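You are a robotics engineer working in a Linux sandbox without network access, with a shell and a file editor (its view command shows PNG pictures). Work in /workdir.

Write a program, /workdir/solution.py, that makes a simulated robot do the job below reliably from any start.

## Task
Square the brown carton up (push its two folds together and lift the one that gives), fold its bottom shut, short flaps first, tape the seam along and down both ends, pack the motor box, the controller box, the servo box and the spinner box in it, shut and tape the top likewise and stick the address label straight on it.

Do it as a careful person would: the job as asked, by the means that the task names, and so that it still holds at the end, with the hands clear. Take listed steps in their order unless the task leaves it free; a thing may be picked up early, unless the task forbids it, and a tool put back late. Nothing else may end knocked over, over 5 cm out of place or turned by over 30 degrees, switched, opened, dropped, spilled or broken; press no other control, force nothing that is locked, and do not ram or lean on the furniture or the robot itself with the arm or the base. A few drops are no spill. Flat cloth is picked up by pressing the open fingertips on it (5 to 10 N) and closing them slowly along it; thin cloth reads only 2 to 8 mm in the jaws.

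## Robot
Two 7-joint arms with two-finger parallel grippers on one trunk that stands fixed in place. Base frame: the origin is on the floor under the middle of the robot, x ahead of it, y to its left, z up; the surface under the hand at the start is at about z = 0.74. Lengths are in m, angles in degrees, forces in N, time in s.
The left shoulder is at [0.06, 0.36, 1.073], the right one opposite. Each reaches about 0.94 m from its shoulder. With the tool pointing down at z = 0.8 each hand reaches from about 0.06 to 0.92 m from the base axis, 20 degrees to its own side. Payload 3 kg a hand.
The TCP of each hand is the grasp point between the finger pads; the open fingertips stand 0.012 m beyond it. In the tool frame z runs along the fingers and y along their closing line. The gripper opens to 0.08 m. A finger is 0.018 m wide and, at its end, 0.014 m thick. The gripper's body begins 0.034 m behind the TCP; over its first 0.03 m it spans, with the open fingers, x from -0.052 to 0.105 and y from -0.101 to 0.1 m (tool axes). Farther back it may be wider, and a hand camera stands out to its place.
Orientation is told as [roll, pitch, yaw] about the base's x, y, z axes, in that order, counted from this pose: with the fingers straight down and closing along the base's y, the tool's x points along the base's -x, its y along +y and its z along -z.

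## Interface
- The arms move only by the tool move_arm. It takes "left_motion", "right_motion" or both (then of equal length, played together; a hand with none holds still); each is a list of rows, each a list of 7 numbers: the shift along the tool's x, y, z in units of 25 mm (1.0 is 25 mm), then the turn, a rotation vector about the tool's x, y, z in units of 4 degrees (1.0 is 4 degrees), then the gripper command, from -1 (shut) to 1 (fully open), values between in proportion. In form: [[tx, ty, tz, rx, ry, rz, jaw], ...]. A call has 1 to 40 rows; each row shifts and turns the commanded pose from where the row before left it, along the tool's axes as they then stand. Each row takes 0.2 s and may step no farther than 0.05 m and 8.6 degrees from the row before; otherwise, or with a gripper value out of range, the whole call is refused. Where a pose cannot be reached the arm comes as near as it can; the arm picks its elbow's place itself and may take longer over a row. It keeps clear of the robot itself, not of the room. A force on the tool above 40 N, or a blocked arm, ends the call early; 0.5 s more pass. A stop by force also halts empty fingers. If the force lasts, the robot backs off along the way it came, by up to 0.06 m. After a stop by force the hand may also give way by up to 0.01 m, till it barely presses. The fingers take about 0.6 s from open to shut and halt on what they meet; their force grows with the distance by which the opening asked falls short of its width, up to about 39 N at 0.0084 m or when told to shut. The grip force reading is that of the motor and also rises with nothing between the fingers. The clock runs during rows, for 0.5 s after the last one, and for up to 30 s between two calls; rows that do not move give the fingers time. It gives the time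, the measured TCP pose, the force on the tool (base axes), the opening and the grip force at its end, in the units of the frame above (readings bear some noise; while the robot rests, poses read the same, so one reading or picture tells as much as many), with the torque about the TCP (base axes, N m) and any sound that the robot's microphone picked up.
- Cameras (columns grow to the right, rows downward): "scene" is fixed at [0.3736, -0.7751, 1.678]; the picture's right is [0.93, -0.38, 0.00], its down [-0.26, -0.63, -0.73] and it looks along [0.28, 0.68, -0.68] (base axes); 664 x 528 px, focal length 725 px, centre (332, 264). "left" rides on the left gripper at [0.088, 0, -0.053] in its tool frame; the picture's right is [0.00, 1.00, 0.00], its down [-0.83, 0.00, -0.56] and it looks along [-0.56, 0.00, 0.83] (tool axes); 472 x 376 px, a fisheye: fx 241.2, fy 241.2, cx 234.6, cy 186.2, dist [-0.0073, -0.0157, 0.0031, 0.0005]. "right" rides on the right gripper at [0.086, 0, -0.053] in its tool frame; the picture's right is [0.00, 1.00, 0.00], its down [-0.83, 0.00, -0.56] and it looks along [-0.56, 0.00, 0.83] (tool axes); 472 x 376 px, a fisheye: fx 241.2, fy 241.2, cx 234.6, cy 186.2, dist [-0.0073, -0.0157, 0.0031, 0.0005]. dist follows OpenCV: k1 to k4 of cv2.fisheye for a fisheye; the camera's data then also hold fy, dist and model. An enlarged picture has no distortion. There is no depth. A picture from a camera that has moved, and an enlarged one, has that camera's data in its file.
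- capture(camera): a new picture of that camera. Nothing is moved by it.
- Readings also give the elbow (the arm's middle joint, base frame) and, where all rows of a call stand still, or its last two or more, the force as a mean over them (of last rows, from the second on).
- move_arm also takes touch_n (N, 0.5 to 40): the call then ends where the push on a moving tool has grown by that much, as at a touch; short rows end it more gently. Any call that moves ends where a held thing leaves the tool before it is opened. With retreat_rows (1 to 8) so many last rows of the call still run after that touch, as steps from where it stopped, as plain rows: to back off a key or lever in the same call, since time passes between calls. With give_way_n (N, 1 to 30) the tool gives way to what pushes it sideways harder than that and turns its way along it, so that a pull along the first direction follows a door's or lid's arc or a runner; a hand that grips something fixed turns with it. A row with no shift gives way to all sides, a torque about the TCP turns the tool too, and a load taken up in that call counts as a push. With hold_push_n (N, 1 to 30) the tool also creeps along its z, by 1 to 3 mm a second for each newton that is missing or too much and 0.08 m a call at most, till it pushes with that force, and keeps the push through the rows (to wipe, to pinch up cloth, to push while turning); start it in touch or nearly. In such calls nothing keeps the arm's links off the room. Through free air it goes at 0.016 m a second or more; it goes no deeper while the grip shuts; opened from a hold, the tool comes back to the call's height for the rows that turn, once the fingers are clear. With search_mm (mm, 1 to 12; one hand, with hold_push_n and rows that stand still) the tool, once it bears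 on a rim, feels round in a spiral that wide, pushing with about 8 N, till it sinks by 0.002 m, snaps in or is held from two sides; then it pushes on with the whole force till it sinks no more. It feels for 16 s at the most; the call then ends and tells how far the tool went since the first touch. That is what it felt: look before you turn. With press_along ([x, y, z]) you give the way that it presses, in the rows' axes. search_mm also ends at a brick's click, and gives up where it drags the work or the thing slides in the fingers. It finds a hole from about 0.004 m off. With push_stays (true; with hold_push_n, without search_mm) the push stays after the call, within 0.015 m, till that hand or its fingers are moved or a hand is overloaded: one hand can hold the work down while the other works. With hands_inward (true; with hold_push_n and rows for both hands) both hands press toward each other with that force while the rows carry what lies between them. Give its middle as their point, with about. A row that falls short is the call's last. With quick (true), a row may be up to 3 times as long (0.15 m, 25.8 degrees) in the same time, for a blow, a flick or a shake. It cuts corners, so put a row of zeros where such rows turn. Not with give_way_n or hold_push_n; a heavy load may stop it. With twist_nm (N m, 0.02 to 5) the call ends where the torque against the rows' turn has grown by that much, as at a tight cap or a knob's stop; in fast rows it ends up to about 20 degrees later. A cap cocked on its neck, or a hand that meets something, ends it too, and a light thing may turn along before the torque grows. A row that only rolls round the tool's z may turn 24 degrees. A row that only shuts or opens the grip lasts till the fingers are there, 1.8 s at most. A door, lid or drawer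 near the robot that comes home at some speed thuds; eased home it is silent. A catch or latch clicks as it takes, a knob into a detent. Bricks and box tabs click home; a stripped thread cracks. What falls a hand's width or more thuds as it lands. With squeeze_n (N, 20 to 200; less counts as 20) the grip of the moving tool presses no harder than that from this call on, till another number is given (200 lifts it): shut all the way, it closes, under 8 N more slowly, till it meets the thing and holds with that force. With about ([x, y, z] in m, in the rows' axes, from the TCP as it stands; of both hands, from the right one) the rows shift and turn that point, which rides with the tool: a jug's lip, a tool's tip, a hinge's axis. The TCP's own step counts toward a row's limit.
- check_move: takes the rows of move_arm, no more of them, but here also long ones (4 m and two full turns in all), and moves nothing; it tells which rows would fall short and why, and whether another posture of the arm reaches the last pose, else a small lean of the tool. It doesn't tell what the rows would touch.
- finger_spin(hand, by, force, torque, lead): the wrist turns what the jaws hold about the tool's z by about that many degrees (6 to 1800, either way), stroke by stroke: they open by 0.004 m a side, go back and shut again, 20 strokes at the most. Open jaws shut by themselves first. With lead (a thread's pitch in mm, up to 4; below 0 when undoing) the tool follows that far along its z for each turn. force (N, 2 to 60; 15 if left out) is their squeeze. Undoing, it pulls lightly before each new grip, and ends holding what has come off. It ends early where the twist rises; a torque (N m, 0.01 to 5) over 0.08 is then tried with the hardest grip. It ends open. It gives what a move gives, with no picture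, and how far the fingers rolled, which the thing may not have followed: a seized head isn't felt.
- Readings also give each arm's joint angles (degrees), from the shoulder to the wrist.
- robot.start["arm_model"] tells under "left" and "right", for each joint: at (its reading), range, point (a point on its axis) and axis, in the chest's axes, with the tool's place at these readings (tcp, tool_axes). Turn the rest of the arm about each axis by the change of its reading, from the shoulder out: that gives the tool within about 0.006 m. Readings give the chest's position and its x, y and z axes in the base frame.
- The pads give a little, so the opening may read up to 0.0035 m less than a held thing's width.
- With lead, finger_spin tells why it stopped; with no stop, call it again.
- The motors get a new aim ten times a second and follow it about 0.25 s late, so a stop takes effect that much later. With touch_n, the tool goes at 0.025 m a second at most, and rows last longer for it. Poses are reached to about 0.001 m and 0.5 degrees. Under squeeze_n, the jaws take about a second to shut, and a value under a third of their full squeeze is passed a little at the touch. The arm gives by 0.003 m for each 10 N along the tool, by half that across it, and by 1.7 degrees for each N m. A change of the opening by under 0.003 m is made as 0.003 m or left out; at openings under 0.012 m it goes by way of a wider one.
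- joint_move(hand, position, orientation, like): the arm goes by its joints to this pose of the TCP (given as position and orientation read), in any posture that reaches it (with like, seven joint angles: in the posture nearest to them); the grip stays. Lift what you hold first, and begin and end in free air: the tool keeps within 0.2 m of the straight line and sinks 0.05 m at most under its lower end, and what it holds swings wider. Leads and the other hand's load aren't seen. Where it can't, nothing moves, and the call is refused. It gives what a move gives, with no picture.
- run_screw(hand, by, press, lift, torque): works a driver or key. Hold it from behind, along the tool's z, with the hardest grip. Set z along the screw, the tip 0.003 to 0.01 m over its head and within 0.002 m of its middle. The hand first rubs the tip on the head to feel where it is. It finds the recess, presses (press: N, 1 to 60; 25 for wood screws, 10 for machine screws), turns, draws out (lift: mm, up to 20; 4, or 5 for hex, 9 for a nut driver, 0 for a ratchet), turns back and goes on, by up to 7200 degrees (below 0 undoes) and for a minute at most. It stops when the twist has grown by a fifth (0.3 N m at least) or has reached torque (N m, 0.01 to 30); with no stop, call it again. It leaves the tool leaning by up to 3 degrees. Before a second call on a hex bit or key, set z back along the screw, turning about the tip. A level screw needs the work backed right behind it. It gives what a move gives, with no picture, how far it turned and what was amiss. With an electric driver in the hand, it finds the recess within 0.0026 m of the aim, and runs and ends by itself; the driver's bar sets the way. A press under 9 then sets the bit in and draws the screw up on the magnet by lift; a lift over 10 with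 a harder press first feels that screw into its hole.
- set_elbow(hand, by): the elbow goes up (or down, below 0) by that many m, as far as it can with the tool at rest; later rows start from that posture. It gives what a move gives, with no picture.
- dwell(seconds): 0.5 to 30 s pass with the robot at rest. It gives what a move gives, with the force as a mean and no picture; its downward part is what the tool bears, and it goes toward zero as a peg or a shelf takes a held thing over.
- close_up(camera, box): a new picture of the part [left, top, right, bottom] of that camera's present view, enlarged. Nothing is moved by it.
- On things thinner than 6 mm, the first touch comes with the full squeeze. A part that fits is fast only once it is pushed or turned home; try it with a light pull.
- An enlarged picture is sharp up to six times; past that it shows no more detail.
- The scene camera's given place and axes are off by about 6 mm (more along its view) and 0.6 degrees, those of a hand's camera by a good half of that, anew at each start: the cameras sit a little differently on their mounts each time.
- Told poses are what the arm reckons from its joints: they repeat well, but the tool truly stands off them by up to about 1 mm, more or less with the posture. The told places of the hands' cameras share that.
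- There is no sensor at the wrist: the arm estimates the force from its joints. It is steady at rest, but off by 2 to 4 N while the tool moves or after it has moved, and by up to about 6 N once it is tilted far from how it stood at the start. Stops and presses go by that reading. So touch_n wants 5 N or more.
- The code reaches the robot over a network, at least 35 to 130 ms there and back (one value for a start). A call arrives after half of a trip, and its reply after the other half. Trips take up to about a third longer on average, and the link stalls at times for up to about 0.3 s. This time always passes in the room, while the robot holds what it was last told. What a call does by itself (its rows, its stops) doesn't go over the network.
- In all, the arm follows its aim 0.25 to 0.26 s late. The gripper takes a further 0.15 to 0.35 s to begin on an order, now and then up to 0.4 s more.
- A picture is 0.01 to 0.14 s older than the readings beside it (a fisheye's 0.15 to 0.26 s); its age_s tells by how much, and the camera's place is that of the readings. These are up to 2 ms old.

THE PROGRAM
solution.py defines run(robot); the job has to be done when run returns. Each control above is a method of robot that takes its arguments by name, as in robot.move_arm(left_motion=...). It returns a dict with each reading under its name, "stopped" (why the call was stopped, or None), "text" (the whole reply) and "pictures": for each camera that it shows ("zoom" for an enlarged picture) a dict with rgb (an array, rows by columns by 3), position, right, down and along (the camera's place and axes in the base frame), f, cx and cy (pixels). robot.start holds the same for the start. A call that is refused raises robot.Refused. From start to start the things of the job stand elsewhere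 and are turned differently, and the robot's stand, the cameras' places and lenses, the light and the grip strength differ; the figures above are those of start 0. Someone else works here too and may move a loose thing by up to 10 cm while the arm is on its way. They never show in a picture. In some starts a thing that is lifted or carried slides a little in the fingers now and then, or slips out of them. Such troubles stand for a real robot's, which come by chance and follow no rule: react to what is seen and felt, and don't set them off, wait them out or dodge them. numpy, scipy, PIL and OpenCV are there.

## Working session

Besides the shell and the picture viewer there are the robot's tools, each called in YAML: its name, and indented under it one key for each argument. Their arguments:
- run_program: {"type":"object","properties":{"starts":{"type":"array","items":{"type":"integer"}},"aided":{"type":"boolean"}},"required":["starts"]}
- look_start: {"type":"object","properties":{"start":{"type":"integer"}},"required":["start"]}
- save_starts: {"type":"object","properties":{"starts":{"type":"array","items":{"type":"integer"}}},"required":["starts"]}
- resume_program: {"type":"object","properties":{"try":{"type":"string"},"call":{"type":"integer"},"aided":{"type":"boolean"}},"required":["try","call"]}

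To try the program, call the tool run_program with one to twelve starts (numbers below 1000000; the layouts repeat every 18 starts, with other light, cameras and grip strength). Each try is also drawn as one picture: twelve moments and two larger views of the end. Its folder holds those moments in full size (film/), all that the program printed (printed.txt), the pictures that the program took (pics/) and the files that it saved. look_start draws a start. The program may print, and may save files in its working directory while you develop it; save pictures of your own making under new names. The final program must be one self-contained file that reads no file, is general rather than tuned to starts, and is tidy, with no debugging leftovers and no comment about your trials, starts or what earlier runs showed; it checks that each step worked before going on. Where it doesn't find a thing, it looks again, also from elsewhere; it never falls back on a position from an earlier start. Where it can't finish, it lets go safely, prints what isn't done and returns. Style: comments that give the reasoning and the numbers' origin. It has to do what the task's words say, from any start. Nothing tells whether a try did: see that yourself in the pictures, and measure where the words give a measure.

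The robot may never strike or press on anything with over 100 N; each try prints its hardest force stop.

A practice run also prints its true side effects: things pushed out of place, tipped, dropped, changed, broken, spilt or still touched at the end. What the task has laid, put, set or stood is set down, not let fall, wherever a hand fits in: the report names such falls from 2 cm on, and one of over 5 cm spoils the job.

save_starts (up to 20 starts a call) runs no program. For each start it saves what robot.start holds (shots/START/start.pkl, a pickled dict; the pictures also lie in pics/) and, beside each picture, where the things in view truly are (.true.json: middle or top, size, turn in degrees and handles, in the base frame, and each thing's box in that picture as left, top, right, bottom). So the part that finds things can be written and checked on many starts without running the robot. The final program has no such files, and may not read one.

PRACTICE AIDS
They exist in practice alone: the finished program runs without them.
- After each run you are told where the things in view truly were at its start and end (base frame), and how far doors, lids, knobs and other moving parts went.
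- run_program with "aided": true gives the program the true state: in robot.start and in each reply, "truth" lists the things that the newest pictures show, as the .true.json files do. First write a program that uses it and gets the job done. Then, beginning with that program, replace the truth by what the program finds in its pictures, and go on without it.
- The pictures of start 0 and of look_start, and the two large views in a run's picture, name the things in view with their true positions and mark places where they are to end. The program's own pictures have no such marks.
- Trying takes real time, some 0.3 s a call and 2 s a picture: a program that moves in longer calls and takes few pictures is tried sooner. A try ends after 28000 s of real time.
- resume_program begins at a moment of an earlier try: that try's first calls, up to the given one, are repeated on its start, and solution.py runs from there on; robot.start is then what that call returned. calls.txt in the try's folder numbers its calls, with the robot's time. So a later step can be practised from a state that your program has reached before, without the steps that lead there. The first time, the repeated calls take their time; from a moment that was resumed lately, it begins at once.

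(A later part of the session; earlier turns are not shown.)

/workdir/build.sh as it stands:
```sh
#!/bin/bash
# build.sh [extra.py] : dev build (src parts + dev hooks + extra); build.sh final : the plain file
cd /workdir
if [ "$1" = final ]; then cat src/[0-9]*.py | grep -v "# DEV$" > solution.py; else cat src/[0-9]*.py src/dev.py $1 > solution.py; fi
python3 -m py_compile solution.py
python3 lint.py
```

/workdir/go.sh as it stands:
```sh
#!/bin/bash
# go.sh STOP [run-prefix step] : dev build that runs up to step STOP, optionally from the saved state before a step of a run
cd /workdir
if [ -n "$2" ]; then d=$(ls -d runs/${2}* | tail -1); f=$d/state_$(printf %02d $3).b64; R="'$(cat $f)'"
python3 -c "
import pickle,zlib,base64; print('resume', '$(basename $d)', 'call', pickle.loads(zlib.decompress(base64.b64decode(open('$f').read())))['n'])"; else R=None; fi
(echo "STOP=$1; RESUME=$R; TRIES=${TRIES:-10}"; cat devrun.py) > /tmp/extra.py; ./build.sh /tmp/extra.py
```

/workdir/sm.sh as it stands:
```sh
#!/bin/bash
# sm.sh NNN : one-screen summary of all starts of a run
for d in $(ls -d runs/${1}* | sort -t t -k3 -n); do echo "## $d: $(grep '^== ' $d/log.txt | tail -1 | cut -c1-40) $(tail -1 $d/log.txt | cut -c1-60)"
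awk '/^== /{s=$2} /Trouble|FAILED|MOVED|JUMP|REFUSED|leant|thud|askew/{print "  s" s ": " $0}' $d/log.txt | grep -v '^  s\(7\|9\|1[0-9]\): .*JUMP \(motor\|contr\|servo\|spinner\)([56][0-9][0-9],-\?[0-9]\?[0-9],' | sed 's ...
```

```bash
cd /workdir && ls && ./go.sh 20 && wc -l src/*.py solution.py && sed -n 420,450p src/6_job.py
```

```text
__pycache__
build.sh
devrun.py
drop.py
dry.py
e1.py
ed.py
exp_sq.py
final_089.py
go.sh
kin.py
last.sh
lay.py
lg.sh
lib0.py
lint.py
mid.py
mk.sh
mont.py
off.py
pics
runs
shots
sm.sh
solution.py
src
st.py
start0
t1.py
t10.py
t11.py
t12.py
t13.py
t14.py
t15.py
t2.py
t3.py
t4.py
t5.py
t6.py
t7.py
t8.py
t9.py
t_col.py
v
warp.py
   146 src/1_geometry.py
   388 src/2_arms.py
   249 src/3_sight.py
   603 src/4_eyes.py
   290 src/5_strokes.py
   973 src/6_job.py
    90 src/dev.py
  2790 solution.py
  5529 total
            return self.eyes.seam_shows(self.carton._replace(rim=RIM_ON_FLAPS))
        upright = {'rim': RIM_ON_BOTTOM, 'short': (0, 0), 'long': (0, 0)}
        if not self.tried or tape_is_up():
            self.roll_over(TURN_OVER, self.carton._replace(shear=-self.carton.shear, **upright))
            if tape_is_up():
                raise Trouble('the carton has not turned over')
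        self.carton = self.carton._replace(**upright)
        self.eyes.enter_carton(self.carton)
        self.lead_to_site(0.015, 3)   # taping and turning may have shifted it

    def bring_to_taping_site(self):
        arms = self.arms
        upright = Carton(vec(0, 0, 0), RIM_ON_BOTTOM, 0, (0, 0), (SPREAD, SPREAD))
        rolling = joined(roll_strokes(TURN_OVER, upright))
        taping = gun_stroke(upright, GUN_READY + GUN_FAR_EDGE + GUN_NEAR_EDGE + GUN_CUT)
        needs = np.vstack([STANDING_OUTLINE, arms.swept('right', taping[::3]),
                           *[carried(gun_load(), pose) for pose in taping[:4]],
                           footprint(OUTER_LONG, OUTER_WIDE + FLAP, [TABLE + 0.01]),
                           *[arms.swept(hand, rolling[hand][::3] + rolling[hand][-3:]
                                        + short_flap_stroke(hand, upright, SHORT_FLAP_IN)
                                        + spread_stroke(hand, upright, SPREAD_IN[-4:])
                                        + long_flap_stroke(hand, upright, FROM_BENEATH)) for hand in SIDE]])
        self.site = self.choose_site(TAPING_SITES, needs, lambda site: arms.choose(
            'right', at(site, taping), ('carton', *BOXES), alone=True)[0])
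        # A box that the hand could not get at beside the carton is moved while there is still room.
        self.planned = carton_blocks(upright._replace(place=self.site))
        for name in BOXES:
            if (name in self.boxes_in_way(self.reserved)
                    or not self.best_pick(name, self.eyes.places[name], ('carton', *BOXES))):
                self.move_aside(name)
        self.planned = []
```

run_program:
  starts: [54,55,56,57,58,59,60,61,62,63]
  aided: true

```text
start 54: the program ran to its end; ended at 899 s after 673 calls; force stops 1, the hardest at 40 N; side effects: none; picture: runs/105_start54/film.png
truly, at the start (base frame, m): brown carton middle [0.661, -0.049, 0.742], turned 121.0 degrees; motor box middle [0.622, 0.332, 0.759], turned -71.0 degrees; brown carton inside top [0.697, -0.027, 0.818], turned 121.0 degrees; controller box middle [0.751, 0.358, 0.752], turned 114.0 degrees; servo box middle [0.784, 0.177, 0.755], turned 156.0 degrees; spinner box middle [0.814, 0.092, 0.76], turned 107.0 degrees; address label middle [0.888, 0.305, 0.815], turned -100.0 degrees; brown carton left top flap middle [0.608, -0.122, 0.748], turned to 0.0 degrees (shut 90.0, open 0.0); brown carton left wall middle [0.679, -0.079, 0.748], turned to 2.0 degrees (shut 90.0, open 0.0); brown carton front top flap middle [0.587, -0.094, 0.742], turned to 0.0 degrees (shut 90.0, open 0.0); brown carton left bottom flap middle [0.75, -0.037, 0.748], turned to 0.0 degrees (shut 90.0, open 0.0); brown carton front bottom flap middle [0.735, -0.004, 0.742], turned to 0.0 degrees (shut 90.0, open 0.0); brown carton back top flap middle [0.509, 0.034, 0.751], turned to 0.0 degrees (shut 90.0, open 0.0); brown carton back wall middle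 [0.583, 0.079, 0.751], turned to 178.0 degrees (shut 90.0, open 0.0); brown carton right top flap middle [0.494, 0.066, 0.744], turned to -0.0 degrees (shut 90.0, open 0.0); brown carton right wall middle [0.565, 0.109, 0.744], turned to 2.0 degrees (shut 90.0, open 0.0)
truly, at the end (base frame, m): brown carton middle [0.603, -0.073, 0.864], turned -3.0 degrees; motor box middle [0.622, 0.332, 0.759], turned -71.0 degrees; brown carton inside top [0.606, 0.004, 0.906], turned -3.0 degrees; controller box middle [0.751, 0.358, 0.752], turned 114.0 degrees; servo box middle [0.762, 0.199, 0.755], turned 155.0 degrees; spinner box middle [0.814, 0.092, 0.76], turned 107.0 degrees; address label middle [0.888, 0.305, 0.815], turned -100.0 degrees; brown carton back bottom flap middle [0.611, 0.05, 0.935], turned to 53.6 degrees (shut 90.0, open 0.0); brown carton front bottom flap middle [0.604, -0.042, 0.935], turned to 53.5 degrees (shut 90.0, open 0.0); brown carton back wall middle [0.613, 0.08, 0.864], turned to 91.2 degrees (shut 90.0, open 0.0); brown carton left bottom flap middle [0.534, 0.006, 0.902], turned to 99.3 degrees (shut 90.0, open 0.0); brown carton left wall middle [0.496, 0.009, 0.864], turned to 88.8 degrees (shut 90.0, open 0.0); brown carton back top flap middle [0.613, 0.08, 0.778], turned to 0.7 degrees (shut 90.0, open 0.0); brown carton front top flap middle [0.603, -0.072, 0.778], turned to 1.1 degrees (shut 90.0, open 0.0); brown carton right bottom flap middle [0.682, 0.001, 0.901], turned to 100.4 degrees (shut 90.0, open 0.0)
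truly, parts that move: brown carton left top flap turns from 90 (shut) to 0 (open) degrees: 0 at the start, 0 to 0 on the way, 0 at the end; brown carton left wall turns from 90 (shut) to 0 (open) degrees: 2 at the start, 2 to 135 on the way, 88.8 at the end; brown carton front top flap turns from 90 (shut) to 0 (open) degrees: 0 at the start, 0 to 1.1 on the way, 1.1 at the end; brown carton left bottom flap turns from 90 (shut) to 0 (open) degrees: 0 at the start, 0 to 171.1 on the way, 99.3 at the end; brown carton front bottom flap turns from 90 (shut) to 0 (open) degrees: 0 at the start, 0 to 90.8 on the way, 53.5 at the end; brown carton back top flap turns from 90 (shut) to 0 (open) degrees: 0 at the start, 0 to 1 on the way, 0.7 at the end; brown carton back wall turns from 90 (shut) to 0 (open) degrees: 178 at the start, 45 to 178 on the way, 91.2 at the end; brown carton right top flap turns from 90 (shut) to 0 (open) degrees: -0 at the start, -0 to 1.4 on the way, 1.4 at the end

start 55: the program ran to its end; ended at 963 s after 724 calls; force stops 0; side effects: none; picture: runs/105_start55/film.png
truly, at the start (base frame, m): brown carton middle [0.453, 0.005, 0.742], turned 142.0 degrees; motor box middle [0.493, 0.244, 0.759], turned 53.0 degrees; brown carton inside top [0.479, 0.038, 0.818], turned 142.0 degrees; controller box middle [0.606, 0.38, 0.752], turned -117.0 degrees; servo box middle [0.684, 0.104, 0.755], turned 122.0 degrees; spinner box middle [0.748, 0.284, 0.76], turned 115.0 degrees; address label middle [0.867, 0.295, 0.815], turned -59.0 degrees; brown carton left wall middle [0.481, -0.017, 0.748], turned to 2.0 degrees (shut 90.0, open 0.0); brown carton left top flap middle [0.43, -0.082, 0.748], turned to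 0.0 degrees (shut 90.0, open 0.0); brown carton left bottom flap middle [0.532, 0.048, 0.748], turned to 0.0 degrees (shut 90.0, open 0.0); brown carton front top flap middle [0.4, -0.063, 0.742], turned to 0.0 degrees (shut 90.0, open 0.0); brown carton front bottom flap middle [0.507, 0.072, 0.742], turned to 0.0 degrees (shut 90.0, open 0.0); brown carton back wall middle [0.336, 0.097, 0.751], turned to 178.0 degrees (shut 90.0, open 0.0); brown carton back top flap middle [0.282, 0.029, 0.751], turned to 0.0 degrees (shut 90.0, open 0.0); brown carton back bottom flap middle [0.389, 0.165, 0.751], turned to 0.0 degrees (shut 90.0, open 0.0); brown carton right top flap middle [0.257, 0.054, 0.744], turned to -0.0 degrees (shut 90.0, open 0.0)
truly, at the end (base frame, m): brown carton middle [0.379, -0.037, 0.864], turned -97.0 degrees; motor box middle [0.493, 0.244, 0.759], turned 53.0 degrees; brown carton inside top [0.455, -0.046, 0.906], turned -97.0 degrees; controller box middle [0.606, 0.38, 0.752], turned -117.0 degrees; servo box middle [0.397, 0.172, 0.755], turned 128.0 degrees; spinner box middle [0.748, 0.284, 0.76], turned 115.0 degrees; address label middle [0.867, 0.295, 0.815], turned -59.0 degrees; brown carton right bottom flap middle [0.447, -0.121, 0.902], turned to 98.9 degrees (shut 90.0, open 0.0); brown carton right wall middle [0.442, -0.158, 0.864], turned to 89.2 degrees (shut 90.0, open 0.0); brown carton back bottom flap middle [0.532, -0.057, 0.95], turned to 0.0 degrees (shut 90.0, open 0.0); brown carton front bottom flap middle [0.379, -0.037, 0.95], turned to 0.1 degrees (shut 90.0, open 0.0); brown carton left wall middle [0.469, 0.064, 0.864], turned to 89.2 degrees (shut 90.0, open 0.0); brown carton right top flap middle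 [0.442, -0.158, 0.782], turned to -0.0 degrees (shut 90.0, open 0.0); brown carton left bottom flap middle [0.464, 0.027, 0.901], turned to 100.3 degrees (shut 90.0, open 0.0); brown carton back wall middle [0.532, -0.057, 0.864], turned to 90.8 degrees (shut 90.0, open 0.0); red tape gun middle [0.622, -0.437, 0.769], turned -12.0 degrees
truly, parts that move: brown carton left wall turns from 90 (shut) to 0 (open) degrees: 2 at the start, 2 to 135 on the way, 89.2 at the end; brown carton left top flap turns from 90 (shut) to 0 (open) degrees: 0 at the start, 0 to 0 on the way, 0 at the end; brown carton left bottom flap turns from 90 (shut) to 0 (open) degrees: 0 at the start, 0 to 172 on the way, 100.3 at the end; brown carton front top flap turns from 90 (shut) to 0 (open) degrees: 0 at the start, 0 to 0.5 on the way, 0.4 at the end; brown carton front bottom flap turns from 90 (shut) to 0 (open) degrees: 0 at the start, 0 to 0.1 on the way, 0.1 at the end; brown carton back wall turns from 90 (shut) to 0 (open) degrees: 178 at the start, 45 to 178 on the way, 90.8 at the end; brown carton back top flap turns from 90 (shut) to 0 (open) degrees: 0 at the start, 0 to 0.5 on the way, 0.5 at the end; brown carton back bottom flap turns from 90 (shut) to 0 (open) degrees: 0 at the start, 0 to 0 on the way, 0 at the end

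start 56: the program ran to its end; ended at 1072 s after 688 calls; force stops 0; side effects: none; picture: runs/105_start56/film.png
truly, at the start (base frame, m): motor box middle [0.718, 0.281, 0.759], turned 69.0 degrees; brown carton inside top [0.587, 0.1, 0.818], turned -155.0 degrees; controller box middle [0.512, 0.359, 0.752], turned -147.0 degrees; servo box middle [0.736, 0.4, 0.755], turned -24.0 degrees; spinner box middle [0.604, 0.267, 0.76], turned -110.0 degrees; address label middle [0.864, 0.293, 0.815], turned -97.0 degrees; brown carton left top flap middle [0.672, 0.002, 0.748], turned to 0.0 degrees (shut 90.0, open 0.0); brown carton front top flap middle [0.642, -0.016, 0.742], turned to 0.0 degrees (shut 90.0, open 0.0); brown carton left wall middle [0.637, 0.077, 0.748], turned to 2.0 degrees (shut 90.0, open 0.0); brown carton back top flap middle [0.507, -0.08, 0.751], turned to 0.0 degrees (shut 90.0, open 0.0); brown carton back wall middle [0.47, -0.002, 0.751], turned to 178.0 degrees (shut 90.0, open 0.0); brown carton right top flap middle [0.473, -0.092, 0.744], turned to -0.0 degrees (shut 90.0, open 0.0); brown carton left bottom flap middle [0.602, 0.151, 0.748], turned to 0.0 degrees (shut 90.0, open 0.0); brown carton front bottom flap middle [0.568, 0.14, 0.742], turned to 0.0 degrees (shut 90.0, open 0.0); brown carton back bottom flap middle [0.433, 0.076, 0.751], turned to 0.0 degrees (shut 90.0, open 0.0); brown carton right bottom flap middle [0.403, 0.057, 0.744], turned to -0.0 degrees (shut 90.0, open 0.0)
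truly, at the end (base frame, m): brown carton middle [0.599, -0.063, 0.79], turned 179.0 degrees; motor box middle [0.6, 0.043, 0.763], turned 179.0 degrees; controller box middle [0.599, 0.04, 0.794], turned -1.0 degrees; servo box middle [0.601, -0.037, 0.759], turned 89.0 degrees; spinner box middle [0.6, -0.032, 0.794], turned -92.0 degrees; address label middle [0.603, 0.053, 0.84], turned -92.0 degrees; red tape gun middle [0.619, -0.338, 0.769], turned 1.0 degrees; brown carton back top flap middle [0.599, 0.052, 0.838], turned to 90.7 degrees (shut 90.0, open 0.0); brown carton back wall middle [0.599, 0.091, 0.79], turned to 91.0 degrees (shut 90.0, open 0.0); brown carton right top flap middle [0.525, 0.016, 0.828], turned to 99.3 degrees (shut 90.0, open 0.0); brown carton front top flap middle [0.6, -0.025, 0.838], turned to 90.7 degrees (shut 90.0, open 0.0); brown carton right wall middle [0.487, 0.016, 0.79], turned to 89.0 degrees (shut 90.0, open 0.0)
truly, parts that move: brown carton left top flap turns from 90 (shut) to 0 (open) degrees: 0 at the start, 0 to 172 on the way, 100 at the end; brown carton front top flap turns from 90 (shut) to 0 (open) degrees: 0 at the start, -140.1 to 90.8 on the way, 90.7 at the end; brown carton left wall turns from 90 (shut) to 0 (open) degrees: 2 at the start, 2 to 135 on the way, 89 at the end; brown carton back top flap turns from 90 (shut) to 0 (open) degrees: 0 at the start, -137.1 to 90.8 on the way, 90.7 at the end; brown carton back wall turns from 90 (shut) to 0 (open) degrees: 178 at the start, 45 to 178 on the way, 91 at the end; brown carton right top flap turns from 90 (shut) to 0 (open) degrees: -0 at the start, -0 to 171.1 on the way, 99.3 at the end; brown carton left bottom flap turns from 90 (shut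) to 0 (open) degrees: 0 at the start, 0 to 172 on the way, 96.5 at the end; brown carton front bottom flap turns from 90 (shut) to 0 (open) degrees: 0 at the start, 0 to 90.9 on the way, 90.2 at the end

start 57: the program ran to its end; ended at 1133 s after 686 calls; force stops 0; side effects: none; picture: runs/105_start57/film.png
truly, at the start (base frame, m): motor box middle [0.65, 0.242, 0.759], turned -59.0 degrees; brown carton inside top [0.594, 0.047, 0.818], turned -119.0 degrees; controller box middle [0.481, 0.228, 0.752], turned 159.0 degrees; servo box middle [0.716, 0.462, 0.755], turned -64.0 degrees; spinner box middle [0.671, 0.333, 0.76], turned 46.0 degrees; address label middle [0.84, 0.385, 0.815], turned -94.0 degrees; brown carton back bottom flap middle [0.483, -0.063, 0.751], turned to 0.0 degrees (shut 90.0, open 0.0); brown carton right bottom flap middle [0.47, -0.096, 0.744], turned to -0.0 degrees (shut 90.0, open 0.0); brown carton back wall middle [0.559, -0.105, 0.751], turned to 178.0 degrees (shut 90.0, open 0.0); brown carton right wall middle [0.542, -0.136, 0.744], turned to 2.0 degrees (shut 90.0, open 0.0); brown carton front bottom flap middle [0.555, 0.068, 0.742], turned to 0.0 degrees (shut 90.0, open 0.0); brown carton left bottom flap middle [0.575, 0.097, 0.748], turned to 0.0 degrees (shut 90.0, open 0.0); brown carton back top flap middle [0.635, -0.146, 0.751], turned to 0.0 degrees (shut 90.0, open 0.0); brown carton right top flap middle [0.615, -0.175, 0.744], turned to -0.0 degrees (shut 90.0, open 0.0); brown carton left wall middle [0.648, 0.058, 0.748], turned to 2.0 degrees (shut 90.0, open 0.0)
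truly, at the end (base frame, m): brown carton middle [0.583, -0.072, 0.79], turned 177.0 degrees; motor box middle [0.586, 0.036, 0.763], turned 178.0 degrees; controller box middle [0.585, 0.032, 0.794], turned -2.0 degrees; servo box middle [0.582, -0.046, 0.759], turned 87.0 degrees; spinner box middle [0.582, -0.044, 0.794], turned 179.0 degrees; address label middle [0.589, 0.046, 0.84], turned -93.0 degrees; red tape gun middle [0.648, -0.376, 0.769], turned -8.0 degrees; brown carton back top flap middle [0.585, 0.043, 0.838], turned to 90.6 degrees (shut 90.0, open 0.0); brown carton front top flap middle [0.585, -0.034, 0.838], turned to 90.7 degrees (shut 90.0, open 0.0); brown carton back wall middle [0.587, 0.082, 0.79], turned to 91.2 degrees (shut 90.0, open 0.0); brown carton right top flap middle [0.511, 0.009, 0.828], turned to 98.6 degrees (shut 90.0, open 0.0); brown carton right wall middle [0.473, 0.01, 0.79], turned to 88.8 degrees (shut 90.0, open 0.0)
truly, parts that move: brown carton back bottom flap turns from 90 (shut) to 0 (open) degrees: 0 at the start, -0.2 to 90.9 on the way, 90 at the end; brown carton right bottom flap turns from 90 (shut) to 0 (open) degrees: -0 at the start, -0 to 172 on the way, 96.7 at the end; brown carton back wall turns from 90 (shut) to 0 (open) degrees: 178 at the start, 45 to 178 on the way, 91.2 at the end; brown carton right wall turns from 90 (shut) to 0 (open) degrees: 2 at the start, 2 to 135 on the way, 88.8 at the end; brown carton front bottom flap turns from 90 (shut) to 0 (open) degrees: 0 at the start, 0 to 90.8 on the way, 90.1 at the end; brown carton left bottom flap turns from 90 (shut) to 0 (open) degrees: 0 at the start, 0 to 172 on the way, 96.4 at the end; brown carton back top flap turns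 from 90 (shut) to 0 (open) degrees: 0 at the start, -137 to 90.7 on the way, 90.6 at the end; brown carton right top flap turns from 90 (shut) to 0 (open) degrees: -0 at the start, -0 to 169.9 on the way, 98.6 at the end

start 58: the program ran to its end; ended at 1136 s after 705 calls; force stops 0; side effects: none; picture: runs/105_start58/film.png
truly, at the start (base frame, m): motor box middle [0.642, 0.247, 0.759], turned -56.0 degrees; brown carton inside top [0.567, 0.052, 0.818], turned -116.0 degrees; controller box middle [0.504, 0.298, 0.752], turned -170.0 degrees; servo box middle [0.77, 0.236, 0.755], turned -74.0 degrees; spinner box middle [0.676, 0.379, 0.76], turned 49.0 degrees; address label middle [0.945, 0.223, 0.815], turned -80.0 degrees; brown carton back wall middle [0.539, -0.101, 0.751], turned to 178.0 degrees (shut 90.0, open 0.0); brown carton right wall middle [0.524, -0.133, 0.744], turned to 2.0 degrees (shut 90.0, open 0.0); brown carton back bottom flap middle [0.462, -0.063, 0.751], turned to 0.0 degrees (shut 90.0, open 0.0); brown carton back top flap middle [0.617, -0.139, 0.751], turned to 0.0 degrees (shut 90.0, open 0.0); brown carton right bottom flap middle [0.45, -0.097, 0.744], turned to -0.0 degrees (shut 90.0, open 0.0); brown carton right top flap middle [0.598, -0.169, 0.744], turned to -0.0 degrees (shut 90.0, open 0.0); brown carton front bottom flap middle [0.528, 0.071, 0.742], turned to 0.0 degrees (shut 90.0, open 0.0); brown carton left wall middle [0.621, 0.065, 0.748], turned to 2.0 degrees (shut 90.0, open 0.0); brown carton front top flap middle [0.683, -0.005, 0.742], turned to 0.0 degrees (shut 90.0, open 0.0); brown carton left bottom flap middle [0.547, 0.101, 0.748], turned to 0.0 degrees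 (shut 90.0, open 0.0)
truly, at the end (base frame, m): brown carton middle [0.6, -0.063, 0.79], turned 177.0 degrees; motor box middle [0.605, 0.045, 0.763], turned 177.0 degrees; controller box middle [0.604, 0.04, 0.794], turned -3.0 degrees; servo box middle [0.6, -0.036, 0.759], turned -94.0 degrees; spinner box middle [0.599, -0.033, 0.794], turned 176.0 degrees; address label middle [0.605, 0.052, 0.84], turned -94.0 degrees; brown carton back top flap middle [0.604, 0.052, 0.838], turned to 90.6 degrees (shut 90.0, open 0.0); brown carton right top flap middle [0.529, 0.018, 0.83], turned to 96.5 degrees (shut 90.0, open 0.0); red tape gun middle [0.683, -0.396, 0.769], turned 21.0 degrees; brown carton back wall middle [0.606, 0.09, 0.79], turned to 91.1 degrees (shut 90.0, open 0.0); brown carton front top flap middle [0.602, -0.025, 0.838], turned to 90.4 degrees (shut 90.0, open 0.0); brown carton right wall middle [0.491, 0.02, 0.79], turned to 88.9 degrees (shut 90.0, open 0.0)
truly, parts that move: brown carton back wall turns from 90 (shut) to 0 (open) degrees: 178 at the start, 45 to 178 on the way, 91.1 at the end; brown carton right wall turns from 90 (shut) to 0 (open) degrees: 2 at the start, 2 to 135 on the way, 88.9 at the end; brown carton back bottom flap turns from 90 (shut) to 0 (open) degrees: 0 at the start, -0.1 to 90.9 on the way, 90 at the end; brown carton back top flap turns from 90 (shut) to 0 (open) degrees: 0 at the start, -137.6 to 90.6 on the way, 90.6 at the end; brown carton right bottom flap turns from 90 (shut) to 0 (open) degrees: -0 at the start, -0 to 172 on the way, 96.7 at the end; brown carton right top flap turns from 90 (shut) to 0 (open) degrees: -0 at the start, -0 to 166.7 on the way, 96.5 at the end; brown carton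 front bottom flap turns from 90 (shut) to 0 (open) degrees: 0 at the start, 0 to 90.9 on the way, 90.1 at the end; brown carton left wall turns from 90 (shut) to 0 (open) degrees: 2 at the start, 2 to 135 on the way, 88.9 at the end

start 59: the program ran to its end; ended at 1201 s after 785 calls; force stops 0; side effects: none; picture: runs/105_start59/film.png
truly, at the start (base frame, m): brown carton middle [0.598, -0.01, 0.742], turned -94.0 degrees; motor box middle [0.652, 0.223, 0.759], turned -98.0 degrees; brown carton inside top [0.556, -0.007, 0.818], turned -94.0 degrees; controller box middle [0.585, 0.351, 0.752], turned 89.0 degrees; servo box middle [0.74, 0.32, 0.755], turned -107.0 degrees; spinner box middle [0.901, 0.407, 0.76], turned -39.0 degrees; address label middle [0.865, 0.241, 0.815], turned -90.0 degrees; brown carton back top flap middle [0.673, -0.166, 0.751], turned to 0.0 degrees (shut 90.0, open 0.0); brown carton back wall middle [0.586, -0.16, 0.751], turned to 178.0 degrees (shut 90.0, open 0.0); brown carton back bottom flap middle [0.5, -0.153, 0.751], turned to 0.0 degrees (shut 90.0, open 0.0); brown carton front top flap middle [0.684, -0.017, 0.742], turned to 0.0 degrees (shut 90.0, open 0.0); brown carton left top flap middle [0.683, 0.019, 0.748], turned to 0.0 degrees (shut 90.0, open 0.0); brown carton left wall middle [0.6, 0.025, 0.748], turned to 2.0 degrees (shut 90.0, open 0.0); brown carton front bottom flap middle [0.512, -0.004, 0.742], turned to 0.0 degrees (shut 90.0, open 0.0); brown carton left bottom flap middle [0.518, 0.031, 0.748], turned to 0.0 degrees (shut 90.0, open 0.0); leaflet middle [0.951, -0.083, 0.873], turned -97.0 degrees
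truly, at the end (base frame, m): brown carton middle [0.605, -0.087, 0.79], turned 174.0 degrees; motor box middle [0.616, 0.022, 0.763], turned -7.0 degrees; controller box middle [0.616, 0.017, 0.794], turned 174.0 degrees; servo box middle [0.608, -0.06, 0.759], turned -97.0 degrees; spinner box middle [0.608, -0.058, 0.794], turned 173.0 degrees; address label middle [0.618, 0.03, 0.841], turned -96.0 degrees; brown carton front top flap middle [0.609, -0.049, 0.838], turned to 90.8 degrees (shut 90.0, open 0.0); brown carton back top flap middle [0.617, 0.028, 0.838], turned to 90.7 degrees (shut 90.0, open 0.0); brown carton right top flap middle [0.54, -0.002, 0.829], turned to 97.5 degrees (shut 90.0, open 0.0); brown carton back wall middle [0.621, 0.066, 0.79], turned to 90.5 degrees (shut 90.0, open 0.0)
truly, parts that move: brown carton back top flap turns from 90 (shut) to 0 (open) degrees: 0 at the start, -136.2 to 90.8 on the way, 90.7 at the end; brown carton back wall turns from 90 (shut) to 0 (open) degrees: 178 at the start, 45 to 178 on the way, 90.5 at the end; brown carton back bottom flap turns from 90 (shut) to 0 (open) degrees: 0 at the start, -0.3 to 90.9 on the way, 90 at the end; brown carton front top flap turns from 90 (shut) to 0 (open) degrees: 0 at the start, -136.7 to 90.9 on the way, 90.8 at the end; brown carton left top flap turns from 90 (shut) to 0 (open) degrees: 0 at the start, 0 to 172 on the way, 99.8 at the end; brown carton left wall turns from 90 (shut) to 0 (open) degrees: 2 at the start, 2 to 135 on the way, 89.5 at the end; brown carton front bottom flap turns from 90 (shut) to 0 (open) degrees: 0 at the start, 0 to 90.9 on the way, 90.2 at the end; brown carton left bottom flap turns from 90 (shut) to 0 (open) degrees: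 0 at the start, 0 to 171.5 on the way, 95.7 at the end

start 60: the program ran to its end; ended at 1139 s after 712 calls; force stops 0; side effects: none; picture: runs/105_start60/film.png
truly, at the start (base frame, m): motor box middle [0.636, 0.189, 0.759], turned 162.0 degrees; brown carton inside top [0.687, -0.015, 0.818], turned -151.0 degrees; controller box middle [0.635, 0.364, 0.752], turned 169.0 degrees; servo box middle [0.807, 0.161, 0.755], turned -153.0 degrees; spinner box middle [0.72, 0.227, 0.76], turned 134.0 degrees; address label middle [0.867, 0.337, 0.815], turned -109.0 degrees; brown carton back bottom flap middle [0.534, -0.048, 0.751], turned to 0.0 degrees (shut 90.0, open 0.0); brown carton right bottom flap middle [0.505, -0.069, 0.744], turned to -0.0 degrees (shut 90.0, open 0.0); brown carton back wall middle [0.575, -0.124, 0.751], turned to 178.0 degrees (shut 90.0, open 0.0); brown carton right wall middle [0.544, -0.141, 0.744], turned to 2.0 degrees (shut 90.0, open 0.0); brown carton back top flap middle [0.617, -0.2, 0.751], turned to 0.0 degrees (shut 90.0, open 0.0); brown carton right top flap middle [0.584, -0.213, 0.744], turned to -0.0 degrees (shut 90.0, open 0.0); brown carton front bottom flap middle [0.666, 0.024, 0.742], turned to 0.0 degrees (shut 90.0, open 0.0); brown carton left bottom flap middle [0.698, 0.037, 0.748], turned to 0.0 degrees (shut 90.0, open 0.0); brown carton left wall middle [0.738, -0.035, 0.748], turned to 2.0 degrees (shut 90.0, open 0.0); brown carton front top flap middle [0.748, -0.128, 0.742], turned to 0.0 degrees (shut 90.0, open 0.0)
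truly, at the end (base frame, m): brown carton middle [0.6, -0.097, 0.79], turned 174.0 degrees; motor box middle [0.612, 0.012, 0.763], turned -6.0 degrees; controller box middle [0.611, 0.005, 0.794], turned 173.0 degrees; servo box middle [0.601, -0.07, 0.759], turned 83.0 degrees; spinner box middle [0.601, -0.068, 0.794], turned 173.0 degrees; address label middle [0.613, 0.019, 0.84], turned -97.0 degrees; brown carton front top flap middle [0.604, -0.059, 0.838], turned to 90.7 degrees (shut 90.0, open 0.0); brown carton right top flap middle [0.534, -0.012, 0.829], turned to 97.4 degrees (shut 90.0, open 0.0); brown carton back top flap middle [0.611, 0.018, 0.838], turned to 90.7 degrees (shut 90.0, open 0.0); brown carton back wall middle [0.615, 0.056, 0.79], turned to 90.7 degrees (shut 90.0, open 0.0); brown carton right wall middle [0.496, -0.008, 0.79], turned to 89.3 degrees (shut 90.0, open 0.0)
truly, parts that move: brown carton back bottom flap turns from 90 (shut) to 0 (open) degrees: 0 at the start, -0.3 to 90.8 on the way, 90 at the end; brown carton right bottom flap turns from 90 (shut) to 0 (open) degrees: -0 at the start, -0 to 170.8 on the way, 95.2 at the end; brown carton back wall turns from 90 (shut) to 0 (open) degrees: 178 at the start, 45 to 178 on the way, 90.7 at the end; brown carton right wall turns from 90 (shut) to 0 (open) degrees: 2 at the start, 2 to 135 on the way, 89.3 at the end; brown carton back top flap turns from 90 (shut) to 0 (open) degrees: 0 at the start, -138.1 to 90.8 on the way, 90.7 at the end; brown carton right top flap turns from 90 (shut) to 0 (open) degrees: -0 at the start, -0 to 167.7 on the way, 97.4 at the end; brown carton front bottom flap turns from 90 (shut) to 0 (open) degrees: 0 at the start, 0 to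 90.9 on the way, 90.2 at the end; brown carton left bottom flap turns from 90 (shut) to 0 (open) degrees: 0 at the start, 0 to 172 on the way, 96.7 at the end

start 61: the program ran to its end; ended at 1229 s after 779 calls; force stops 0; side effects: none; picture: runs/105_start61/film.png
truly, at the start (base frame, m): motor box middle [0.69, 0.205, 0.759], turned -90.0 degrees; brown carton inside top [0.62, 0.046, 0.818], turned -170.0 degrees; controller box middle [0.503, 0.197, 0.752], turned -101.0 degrees; servo box middle [0.79, 0.185, 0.755], turned -85.0 degrees; spinner box middle [0.775, 0.322, 0.76], turned 117.0 degrees; address label middle [0.881, 0.314, 0.815], turned -71.0 degrees; brown carton left top flap middle [0.677, -0.07, 0.748], turned to 0.0 degrees (shut 90.0, open 0.0); brown carton front top flap middle [0.643, -0.08, 0.742], turned to 0.0 degrees (shut 90.0, open 0.0); brown carton back top flap middle [0.496, -0.107, 0.751], turned to 0.0 degrees (shut 90.0, open 0.0); brown carton left wall middle [0.662, 0.011, 0.748], turned to 2.0 degrees (shut 90.0, open 0.0); brown carton back wall middle [0.48, -0.022, 0.751], turned to 178.0 degrees (shut 90.0, open 0.0); brown carton right top flap middle [0.46, -0.109, 0.744], turned to -0.0 degrees (shut 90.0, open 0.0); brown carton left bottom flap middle [0.648, 0.092, 0.748], turned to 0.0 degrees (shut 90.0, open 0.0); brown carton front bottom flap middle [0.612, 0.09, 0.742], turned to 0.0 degrees (shut 90.0, open 0.0); brown carton back bottom flap middle [0.465, 0.063, 0.751], turned to 0.0 degrees (shut 90.0, open 0.0); brown carton right bottom flap middle [0.431, 0.053, 0.744], turned to -0.0 degrees (shut 90.0, open 0.0)
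truly, at the end (base frame, m): brown carton middle [0.607, -0.075, 0.79], turned 179.0 degrees; motor box middle [0.605, 0.031, 0.763], turned 0.0 degrees; controller box middle [0.607, 0.028, 0.794], turned -1.0 degrees; servo box middle [0.606, -0.049, 0.759], turned -91.0 degrees; spinner box middle [0.606, -0.049, 0.794], turned -1.0 degrees; address label middle [0.609, 0.041, 0.84], turned -90.0 degrees; brown carton back top flap middle [0.605, 0.04, 0.838], turned to 90.6 degrees (shut 90.0, open 0.0); brown carton front top flap middle [0.608, -0.037, 0.838], turned to 90.6 degrees (shut 90.0, open 0.0); brown carton back wall middle [0.606, 0.078, 0.79], turned to 91.3 degrees (shut 90.0, open 0.0); brown carton right top flap middle [0.533, 0.003, 0.829], turned to 97.2 degrees (shut 90.0, open 0.0)
truly, parts that move: brown carton left top flap turns from 90 (shut) to 0 (open) degrees: 0 at the start, 0 to 172 on the way, 100.1 at the end; brown carton front top flap turns from 90 (shut) to 0 (open) degrees: 0 at the start, -138.2 to 90.8 on the way, 90.6 at the end; brown carton back top flap turns from 90 (shut) to 0 (open) degrees: 0 at the start, -136.8 to 90.6 on the way, 90.6 at the end; brown carton left wall turns from 90 (shut) to 0 (open) degrees: 2 at the start, 2 to 135 on the way, 88.7 at the end; brown carton back wall turns from 90 (shut) to 0 (open) degrees: 178 at the start, 45 to 178 on the way, 91.3 at the end; brown carton right top flap turns from 90 (shut) to 0 (open) degrees: -0 at the start, -0 to 167.7 on the way, 97.2 at the end; brown carton left bottom flap turns from 90 (shut) to 0 (open) degrees: 0 at the start, 0 to 169 on the way, 94.4 at the end; brown carton front bottom flap turns from 90 (shut) to 0 (open) degrees: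 0 at the start, 0 to 90.8 on the way, 90.1 at the end

start 62: the program ran to its end; ended at 1112 s after 717 calls; force stops 0; side effects: none; picture: runs/105_start62/film.png
truly, at the start (base frame, m): brown carton middle [0.654, 0.02, 0.742], turned -85.0 degrees; motor box middle [0.651, 0.214, 0.759], turned -144.0 degrees; brown carton inside top [0.612, 0.017, 0.818], turned -85.0 degrees; controller box middle [0.634, 0.334, 0.752], turned 117.0 degrees; servo box middle [0.609, 0.429, 0.755], turned 112.0 degrees; spinner box middle [0.778, 0.22, 0.76], turned 163.0 degrees; address label middle [0.782, 0.378, 0.815], turned -103.0 degrees; brown carton front bottom flap middle [0.568, 0.013, 0.742], turned to 0.0 degrees (shut 90.0, open 0.0); brown carton left bottom flap middle [0.569, 0.049, 0.748], turned to 0.0 degrees (shut 90.0, open 0.0); brown carton back bottom flap middle [0.58, -0.136, 0.751], turned to 0.0 degrees (shut 90.0, open 0.0); brown carton right bottom flap middle [0.587, -0.171, 0.744], turned to -0.0 degrees (shut 90.0, open 0.0); brown carton left wall middle [0.651, 0.055, 0.748], turned to 2.0 degrees (shut 90.0, open 0.0); brown carton back wall middle [0.666, -0.129, 0.751], turned to 178.0 degrees (shut 90.0, open 0.0); brown carton left top flap middle [0.733, 0.062, 0.748], turned to 0.0 degrees (shut 90.0, open 0.0); brown carton front top flap middle [0.74, 0.027, 0.742], turned to 0.0 degrees (shut 90.0, open 0.0); brown carton back top flap middle [0.752, -0.122, 0.751], turned to 0.0 degrees (shut 90.0, open 0.0)
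truly, at the end (base frame, m): brown carton middle [0.602, -0.072, 0.79], turned -180.0 degrees; motor box middle [0.6, 0.036, 0.763], turned 0.0 degrees; controller box middle [0.599, 0.032, 0.794], turned -180.0 degrees; servo box middle [0.601, -0.046, 0.759], turned -90.0 degrees; spinner box middle [0.601, -0.045, 0.794], turned -90.0 degrees; address label middle [0.601, 0.047, 0.84], turned -90.0 degrees; red tape gun middle [0.601, -0.308, 0.769], turned -2.0 degrees; brown carton back top flap middle [0.598, 0.043, 0.838], turned to 90.5 degrees (shut 90.0, open 0.0); brown carton back wall middle [0.598, 0.081, 0.79], turned to 91.7 degrees (shut 90.0, open 0.0); brown carton front top flap middle [0.602, -0.034, 0.838], turned to 90.6 degrees (shut 90.0, open 0.0); brown carton right top flap middle [0.526, 0.006, 0.83], turned to 96.7 degrees (shut 90.0, open 0.0)
truly, parts that move: brown carton front bottom flap turns from 90 (shut) to 0 (open) degrees: 0 at the start, 0 to 90.8 on the way, 90.1 at the end; brown carton left bottom flap turns from 90 (shut) to 0 (open) degrees: 0 at the start, 0 to 172 on the way, 96.5 at the end; brown carton back bottom flap turns from 90 (shut) to 0 (open) degrees: 0 at the start, 0 to 90.8 on the way, 90 at the end; brown carton right bottom flap turns from 90 (shut) to 0 (open) degrees: -0 at the start, -0 to 172 on the way, 95.6 at the end; brown carton left wall turns from 90 (shut) to 0 (open) degrees: 2 at the start, 2 to 135 on the way, 88.3 at the end; brown carton back wall turns from 90 (shut) to 0 (open) degrees: 178 at the start, 45 to 178 on the way, 91.7 at the end; brown carton left top flap turns from 90 (shut) to 0 (open) degrees: 0 at the start, 0 to 172 on the way, 100 at the end; brown carton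 front top flap turns from 90 (shut) to 0 (open) degrees: 0 at the start, -138.3 to 90.7 on the way, 90.6 at the end

start 63: the program ran to its end; ended at 1228 s after 788 calls; force stops 0; side effects: none; picture: runs/105_start63/film.png
truly, at the start (base frame, m): brown carton middle [0.629, 0.024, 0.742], turned -92.0 degrees; motor box middle [0.817, 0.448, 0.759], turned 75.0 degrees; brown carton inside top [0.587, 0.026, 0.818], turned -92.0 degrees; controller box middle [0.644, 0.225, 0.752], turned -69.0 degrees; servo box middle [0.678, 0.417, 0.755], turned -117.0 degrees; spinner box middle [0.756, 0.274, 0.76], turned 7.0 degrees; address label middle [0.906, 0.37, 0.815], turned -89.0 degrees; brown carton back bottom flap middle [0.537, -0.122, 0.751], turned to 0.0 degrees (shut 90.0, open 0.0); brown carton front bottom flap middle [0.542, 0.028, 0.742], turned to 0.0 degrees (shut 90.0, open 0.0); brown carton left bottom flap middle [0.548, 0.063, 0.748], turned to 0.0 degrees (shut 90.0, open 0.0); brown carton back wall middle [0.623, -0.125, 0.751], turned to 178.0 degrees (shut 90.0, open 0.0); brown carton left wall middle [0.63, 0.059, 0.748], turned to 2.0 degrees (shut 90.0, open 0.0); brown carton back top flap middle [0.709, -0.129, 0.751], turned to 0.0 degrees (shut 90.0, open 0.0); brown carton front top flap middle [0.715, 0.021, 0.742], turned to 0.0 degrees (shut 90.0, open 0.0); brown carton left top flap middle [0.713, 0.056, 0.748], turned to 0.0 degrees (shut 90.0, open 0.0); red tape gun middle [0.7, -0.319, 0.769], turned 27.0 degrees
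truly, at the end (base frame, m): brown carton middle [0.613, -0.07, 0.79], turned 179.0 degrees; motor box middle [0.614, 0.038, 0.763], turned -1.0 degrees; controller box middle [0.613, 0.034, 0.794], turned 179.0 degrees; servo box middle [0.611, -0.043, 0.759], turned -92.0 degrees; spinner box middle [0.61, -0.042, 0.794], turned 89.0 degrees; address label middle [0.618, 0.049, 0.84], turned -91.0 degrees; brown carton back top flap middle [0.613, 0.046, 0.838], turned to 90.6 degrees (shut 90.0, open 0.0); brown carton back wall middle [0.614, 0.084, 0.79], turned to 91.4 degrees (shut 90.0, open 0.0); brown carton right top flap middle [0.539, 0.01, 0.829], turned to 98.3 degrees (shut 90.0, open 0.0); red tape gun middle [0.703, -0.319, 0.769], turned 27.0 degrees; brown carton front top flap middle [0.614, -0.031, 0.838], turned to 90.6 degrees (shut 90.0, open 0.0); brown carton right wall middle [0.502, 0.01, 0.79], turned to 88.6 degrees (shut 90.0, open 0.0)
truly, parts that move: brown carton back bottom flap turns from 90 (shut) to 0 (open) degrees: 0 at the start, -0.1 to 90.8 on the way, 90 at the end; brown carton front bottom flap turns from 90 (shut) to 0 (open) degrees: 0 at the start, 0 to 90.8 on the way, 90.1 at the end; brown carton left bottom flap turns from 90 (shut) to 0 (open) degrees: 0 at the start, 0 to 172 on the way, 96.2 at the end; brown carton back wall turns from 90 (shut) to 0 (open) degrees: 178 at the start, 45 to 178 on the way, 91.4 at the end; brown carton left wall turns from 90 (shut) to 0 (open) degrees: 2 at the start, 2 to 135 on the way, 88.6 at the end; brown carton back top flap turns from 90 (shut) to 0 (open) degrees: 0 at the start, -137.1 to 90.7 on the way, 90.6 at the end; brown carton front top flap turns from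 90 (shut) to 0 (open) degrees: 0 at the start, -137.7 to 90.8 on the way, 90.6 at the end; brown carton left top flap turns from 90 (shut) to 0 (open) degrees: 0 at the start, 0 to 172 on the way, 100.2 at the end
```

```bash
cd /workdir && N=10 ./sm.sh 105 2>&1 | cut -c1-260 | head -90
```

```text
## runs/105_start54: == 6 tape the bottom (after call 301, t= END 673 899.3 real 425
  s4: Trouble: what the hand slides has jammed.
  s4: Trouble:  3 (left hand): the force on the tool passed its limit at 40 N (the readings are from after the stop)
  s6: [326]m R 784,-3,1126 F1,-0,1 w0 STOP  6 (right hand): the held thing left the tool| kb=86 fb=86 C=603,-73,864,y-3,t90
  s6: Trouble:  6 (right hand): the held thing left the tool
  s6: Trouble: the gun is not to be found.
  s6: Trouble: the right camera cannot be brought to look at [ 1.11 -0.18  0.77].
  s6: FAILED Trouble('10 attempts have failed') 
## runs/105_start55: == 4 turn it to the gun (after call 220, END 724 963.4 real 471
  s4: [237]m L 412,186,847 F-0,-1,0 w0 STOP  3 (left hand): the arm was blocked| 
  s4: Trouble:  3 (left hand): the arm was blocked
  s4: [238]d  the left forearm leant on something, up to 6 N | 
  s4: [239]m L 412,186,848 F-0,-1,0 w0 STOP  2 (left hand): the arm was blocked (forearm on something outside)| 
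  s4: [240]j L 421,213,900 F1,-2,0 w0  the left forearm leant on something, up to 5 N | 
  s4: [296]m L 413,192,855 F-1,-2,1 w0 STOP  3 (left hand): the arm was blocked| 
  s4: [297]d  the left forearm leant on something, up to 16 N | 
  s4: [298]m L 412,192,856 F0,-0,1 w0 STOP  2 (left hand): the arm was blocked (forearm on something outside)| 
  s4: [299]j L 416,218,895 F-0,-1,-0 w0  the left forearm leant on something, up to 7 N | 
  s4: Trouble: the servo box is not to be found.
## runs/105_start56: == 20 take the hands clear (after call 6 END 688 1072.0 real 1350
## runs/105_start57: == 20 take the hands clear (after call 6 END 686 1133.3 real 620
  s11: MOVED? left blue
  s11: Trouble: the servo box has been moved.
## runs/105_start58: == 20 take the hands clear (after call 7 END 705 1136.1 real 612
## runs/105_start59: == 20 take the hands clear (after call 7 END 785 1200.5 real 663
  s2: [159] joint_move REFUSED it found no way there; nothing moved
  s4: [193]m L 651,224,794 F-1,-1,1 w57  |  JUMP motor(580,291,759,y-101,t0)
  s4: Trouble: the left hand feels nothing where it should press.
  s4: MOVED? left green
  s4: Trouble: the motor box has been moved.
## runs/105_start60: == 20 take the hands clear (after call 7 END 712 1139.2 real 627
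## runs/105_start61: == 20 take the hands clear (after call 7 END 779 1228.6 real 651
  s11: MOVED? left blue
  s11: Trouble: the servo box has been moved.
## runs/105_start62: == 20 take the hands clear (after call 7 END 717 1112.0 real 2007
## runs/105_start63: == 20 take the hands clear (after call 7 END 788 1227.8 real 669
  s6: Trouble:  4 (right hand): the held thing left the tool
  s6: [254]m R 675,-353,988 F3,-1,2 w23  |  JUMP gun(701,-322,891,y27,t11)
  s6: [255]j L 507,150,1124 F0,-1,-1 w70 STOP stopped (right hand): the held thing left the tool|  JUMP gun(678,-332,769,y0,t0)
  s6: Trouble: stopped (right hand): the held thing left the tool
  s9: [414]m L 846,441,918 F0,-2,-3 w38 STOP  8 (left hand): the held thing left the tool|  JUMP motor(843,441,759,y77,t0)
  s9: Trouble:  8 (left hand): the held thing left the tool
```

```bash
cd /workdir && cat runs/105_start54/printed.txt | cut -c1-250 | tail -30; echo; cat runs/105_start55/printed.txt | cut -c1-250 | tail -30
```

```text
(no output)
```

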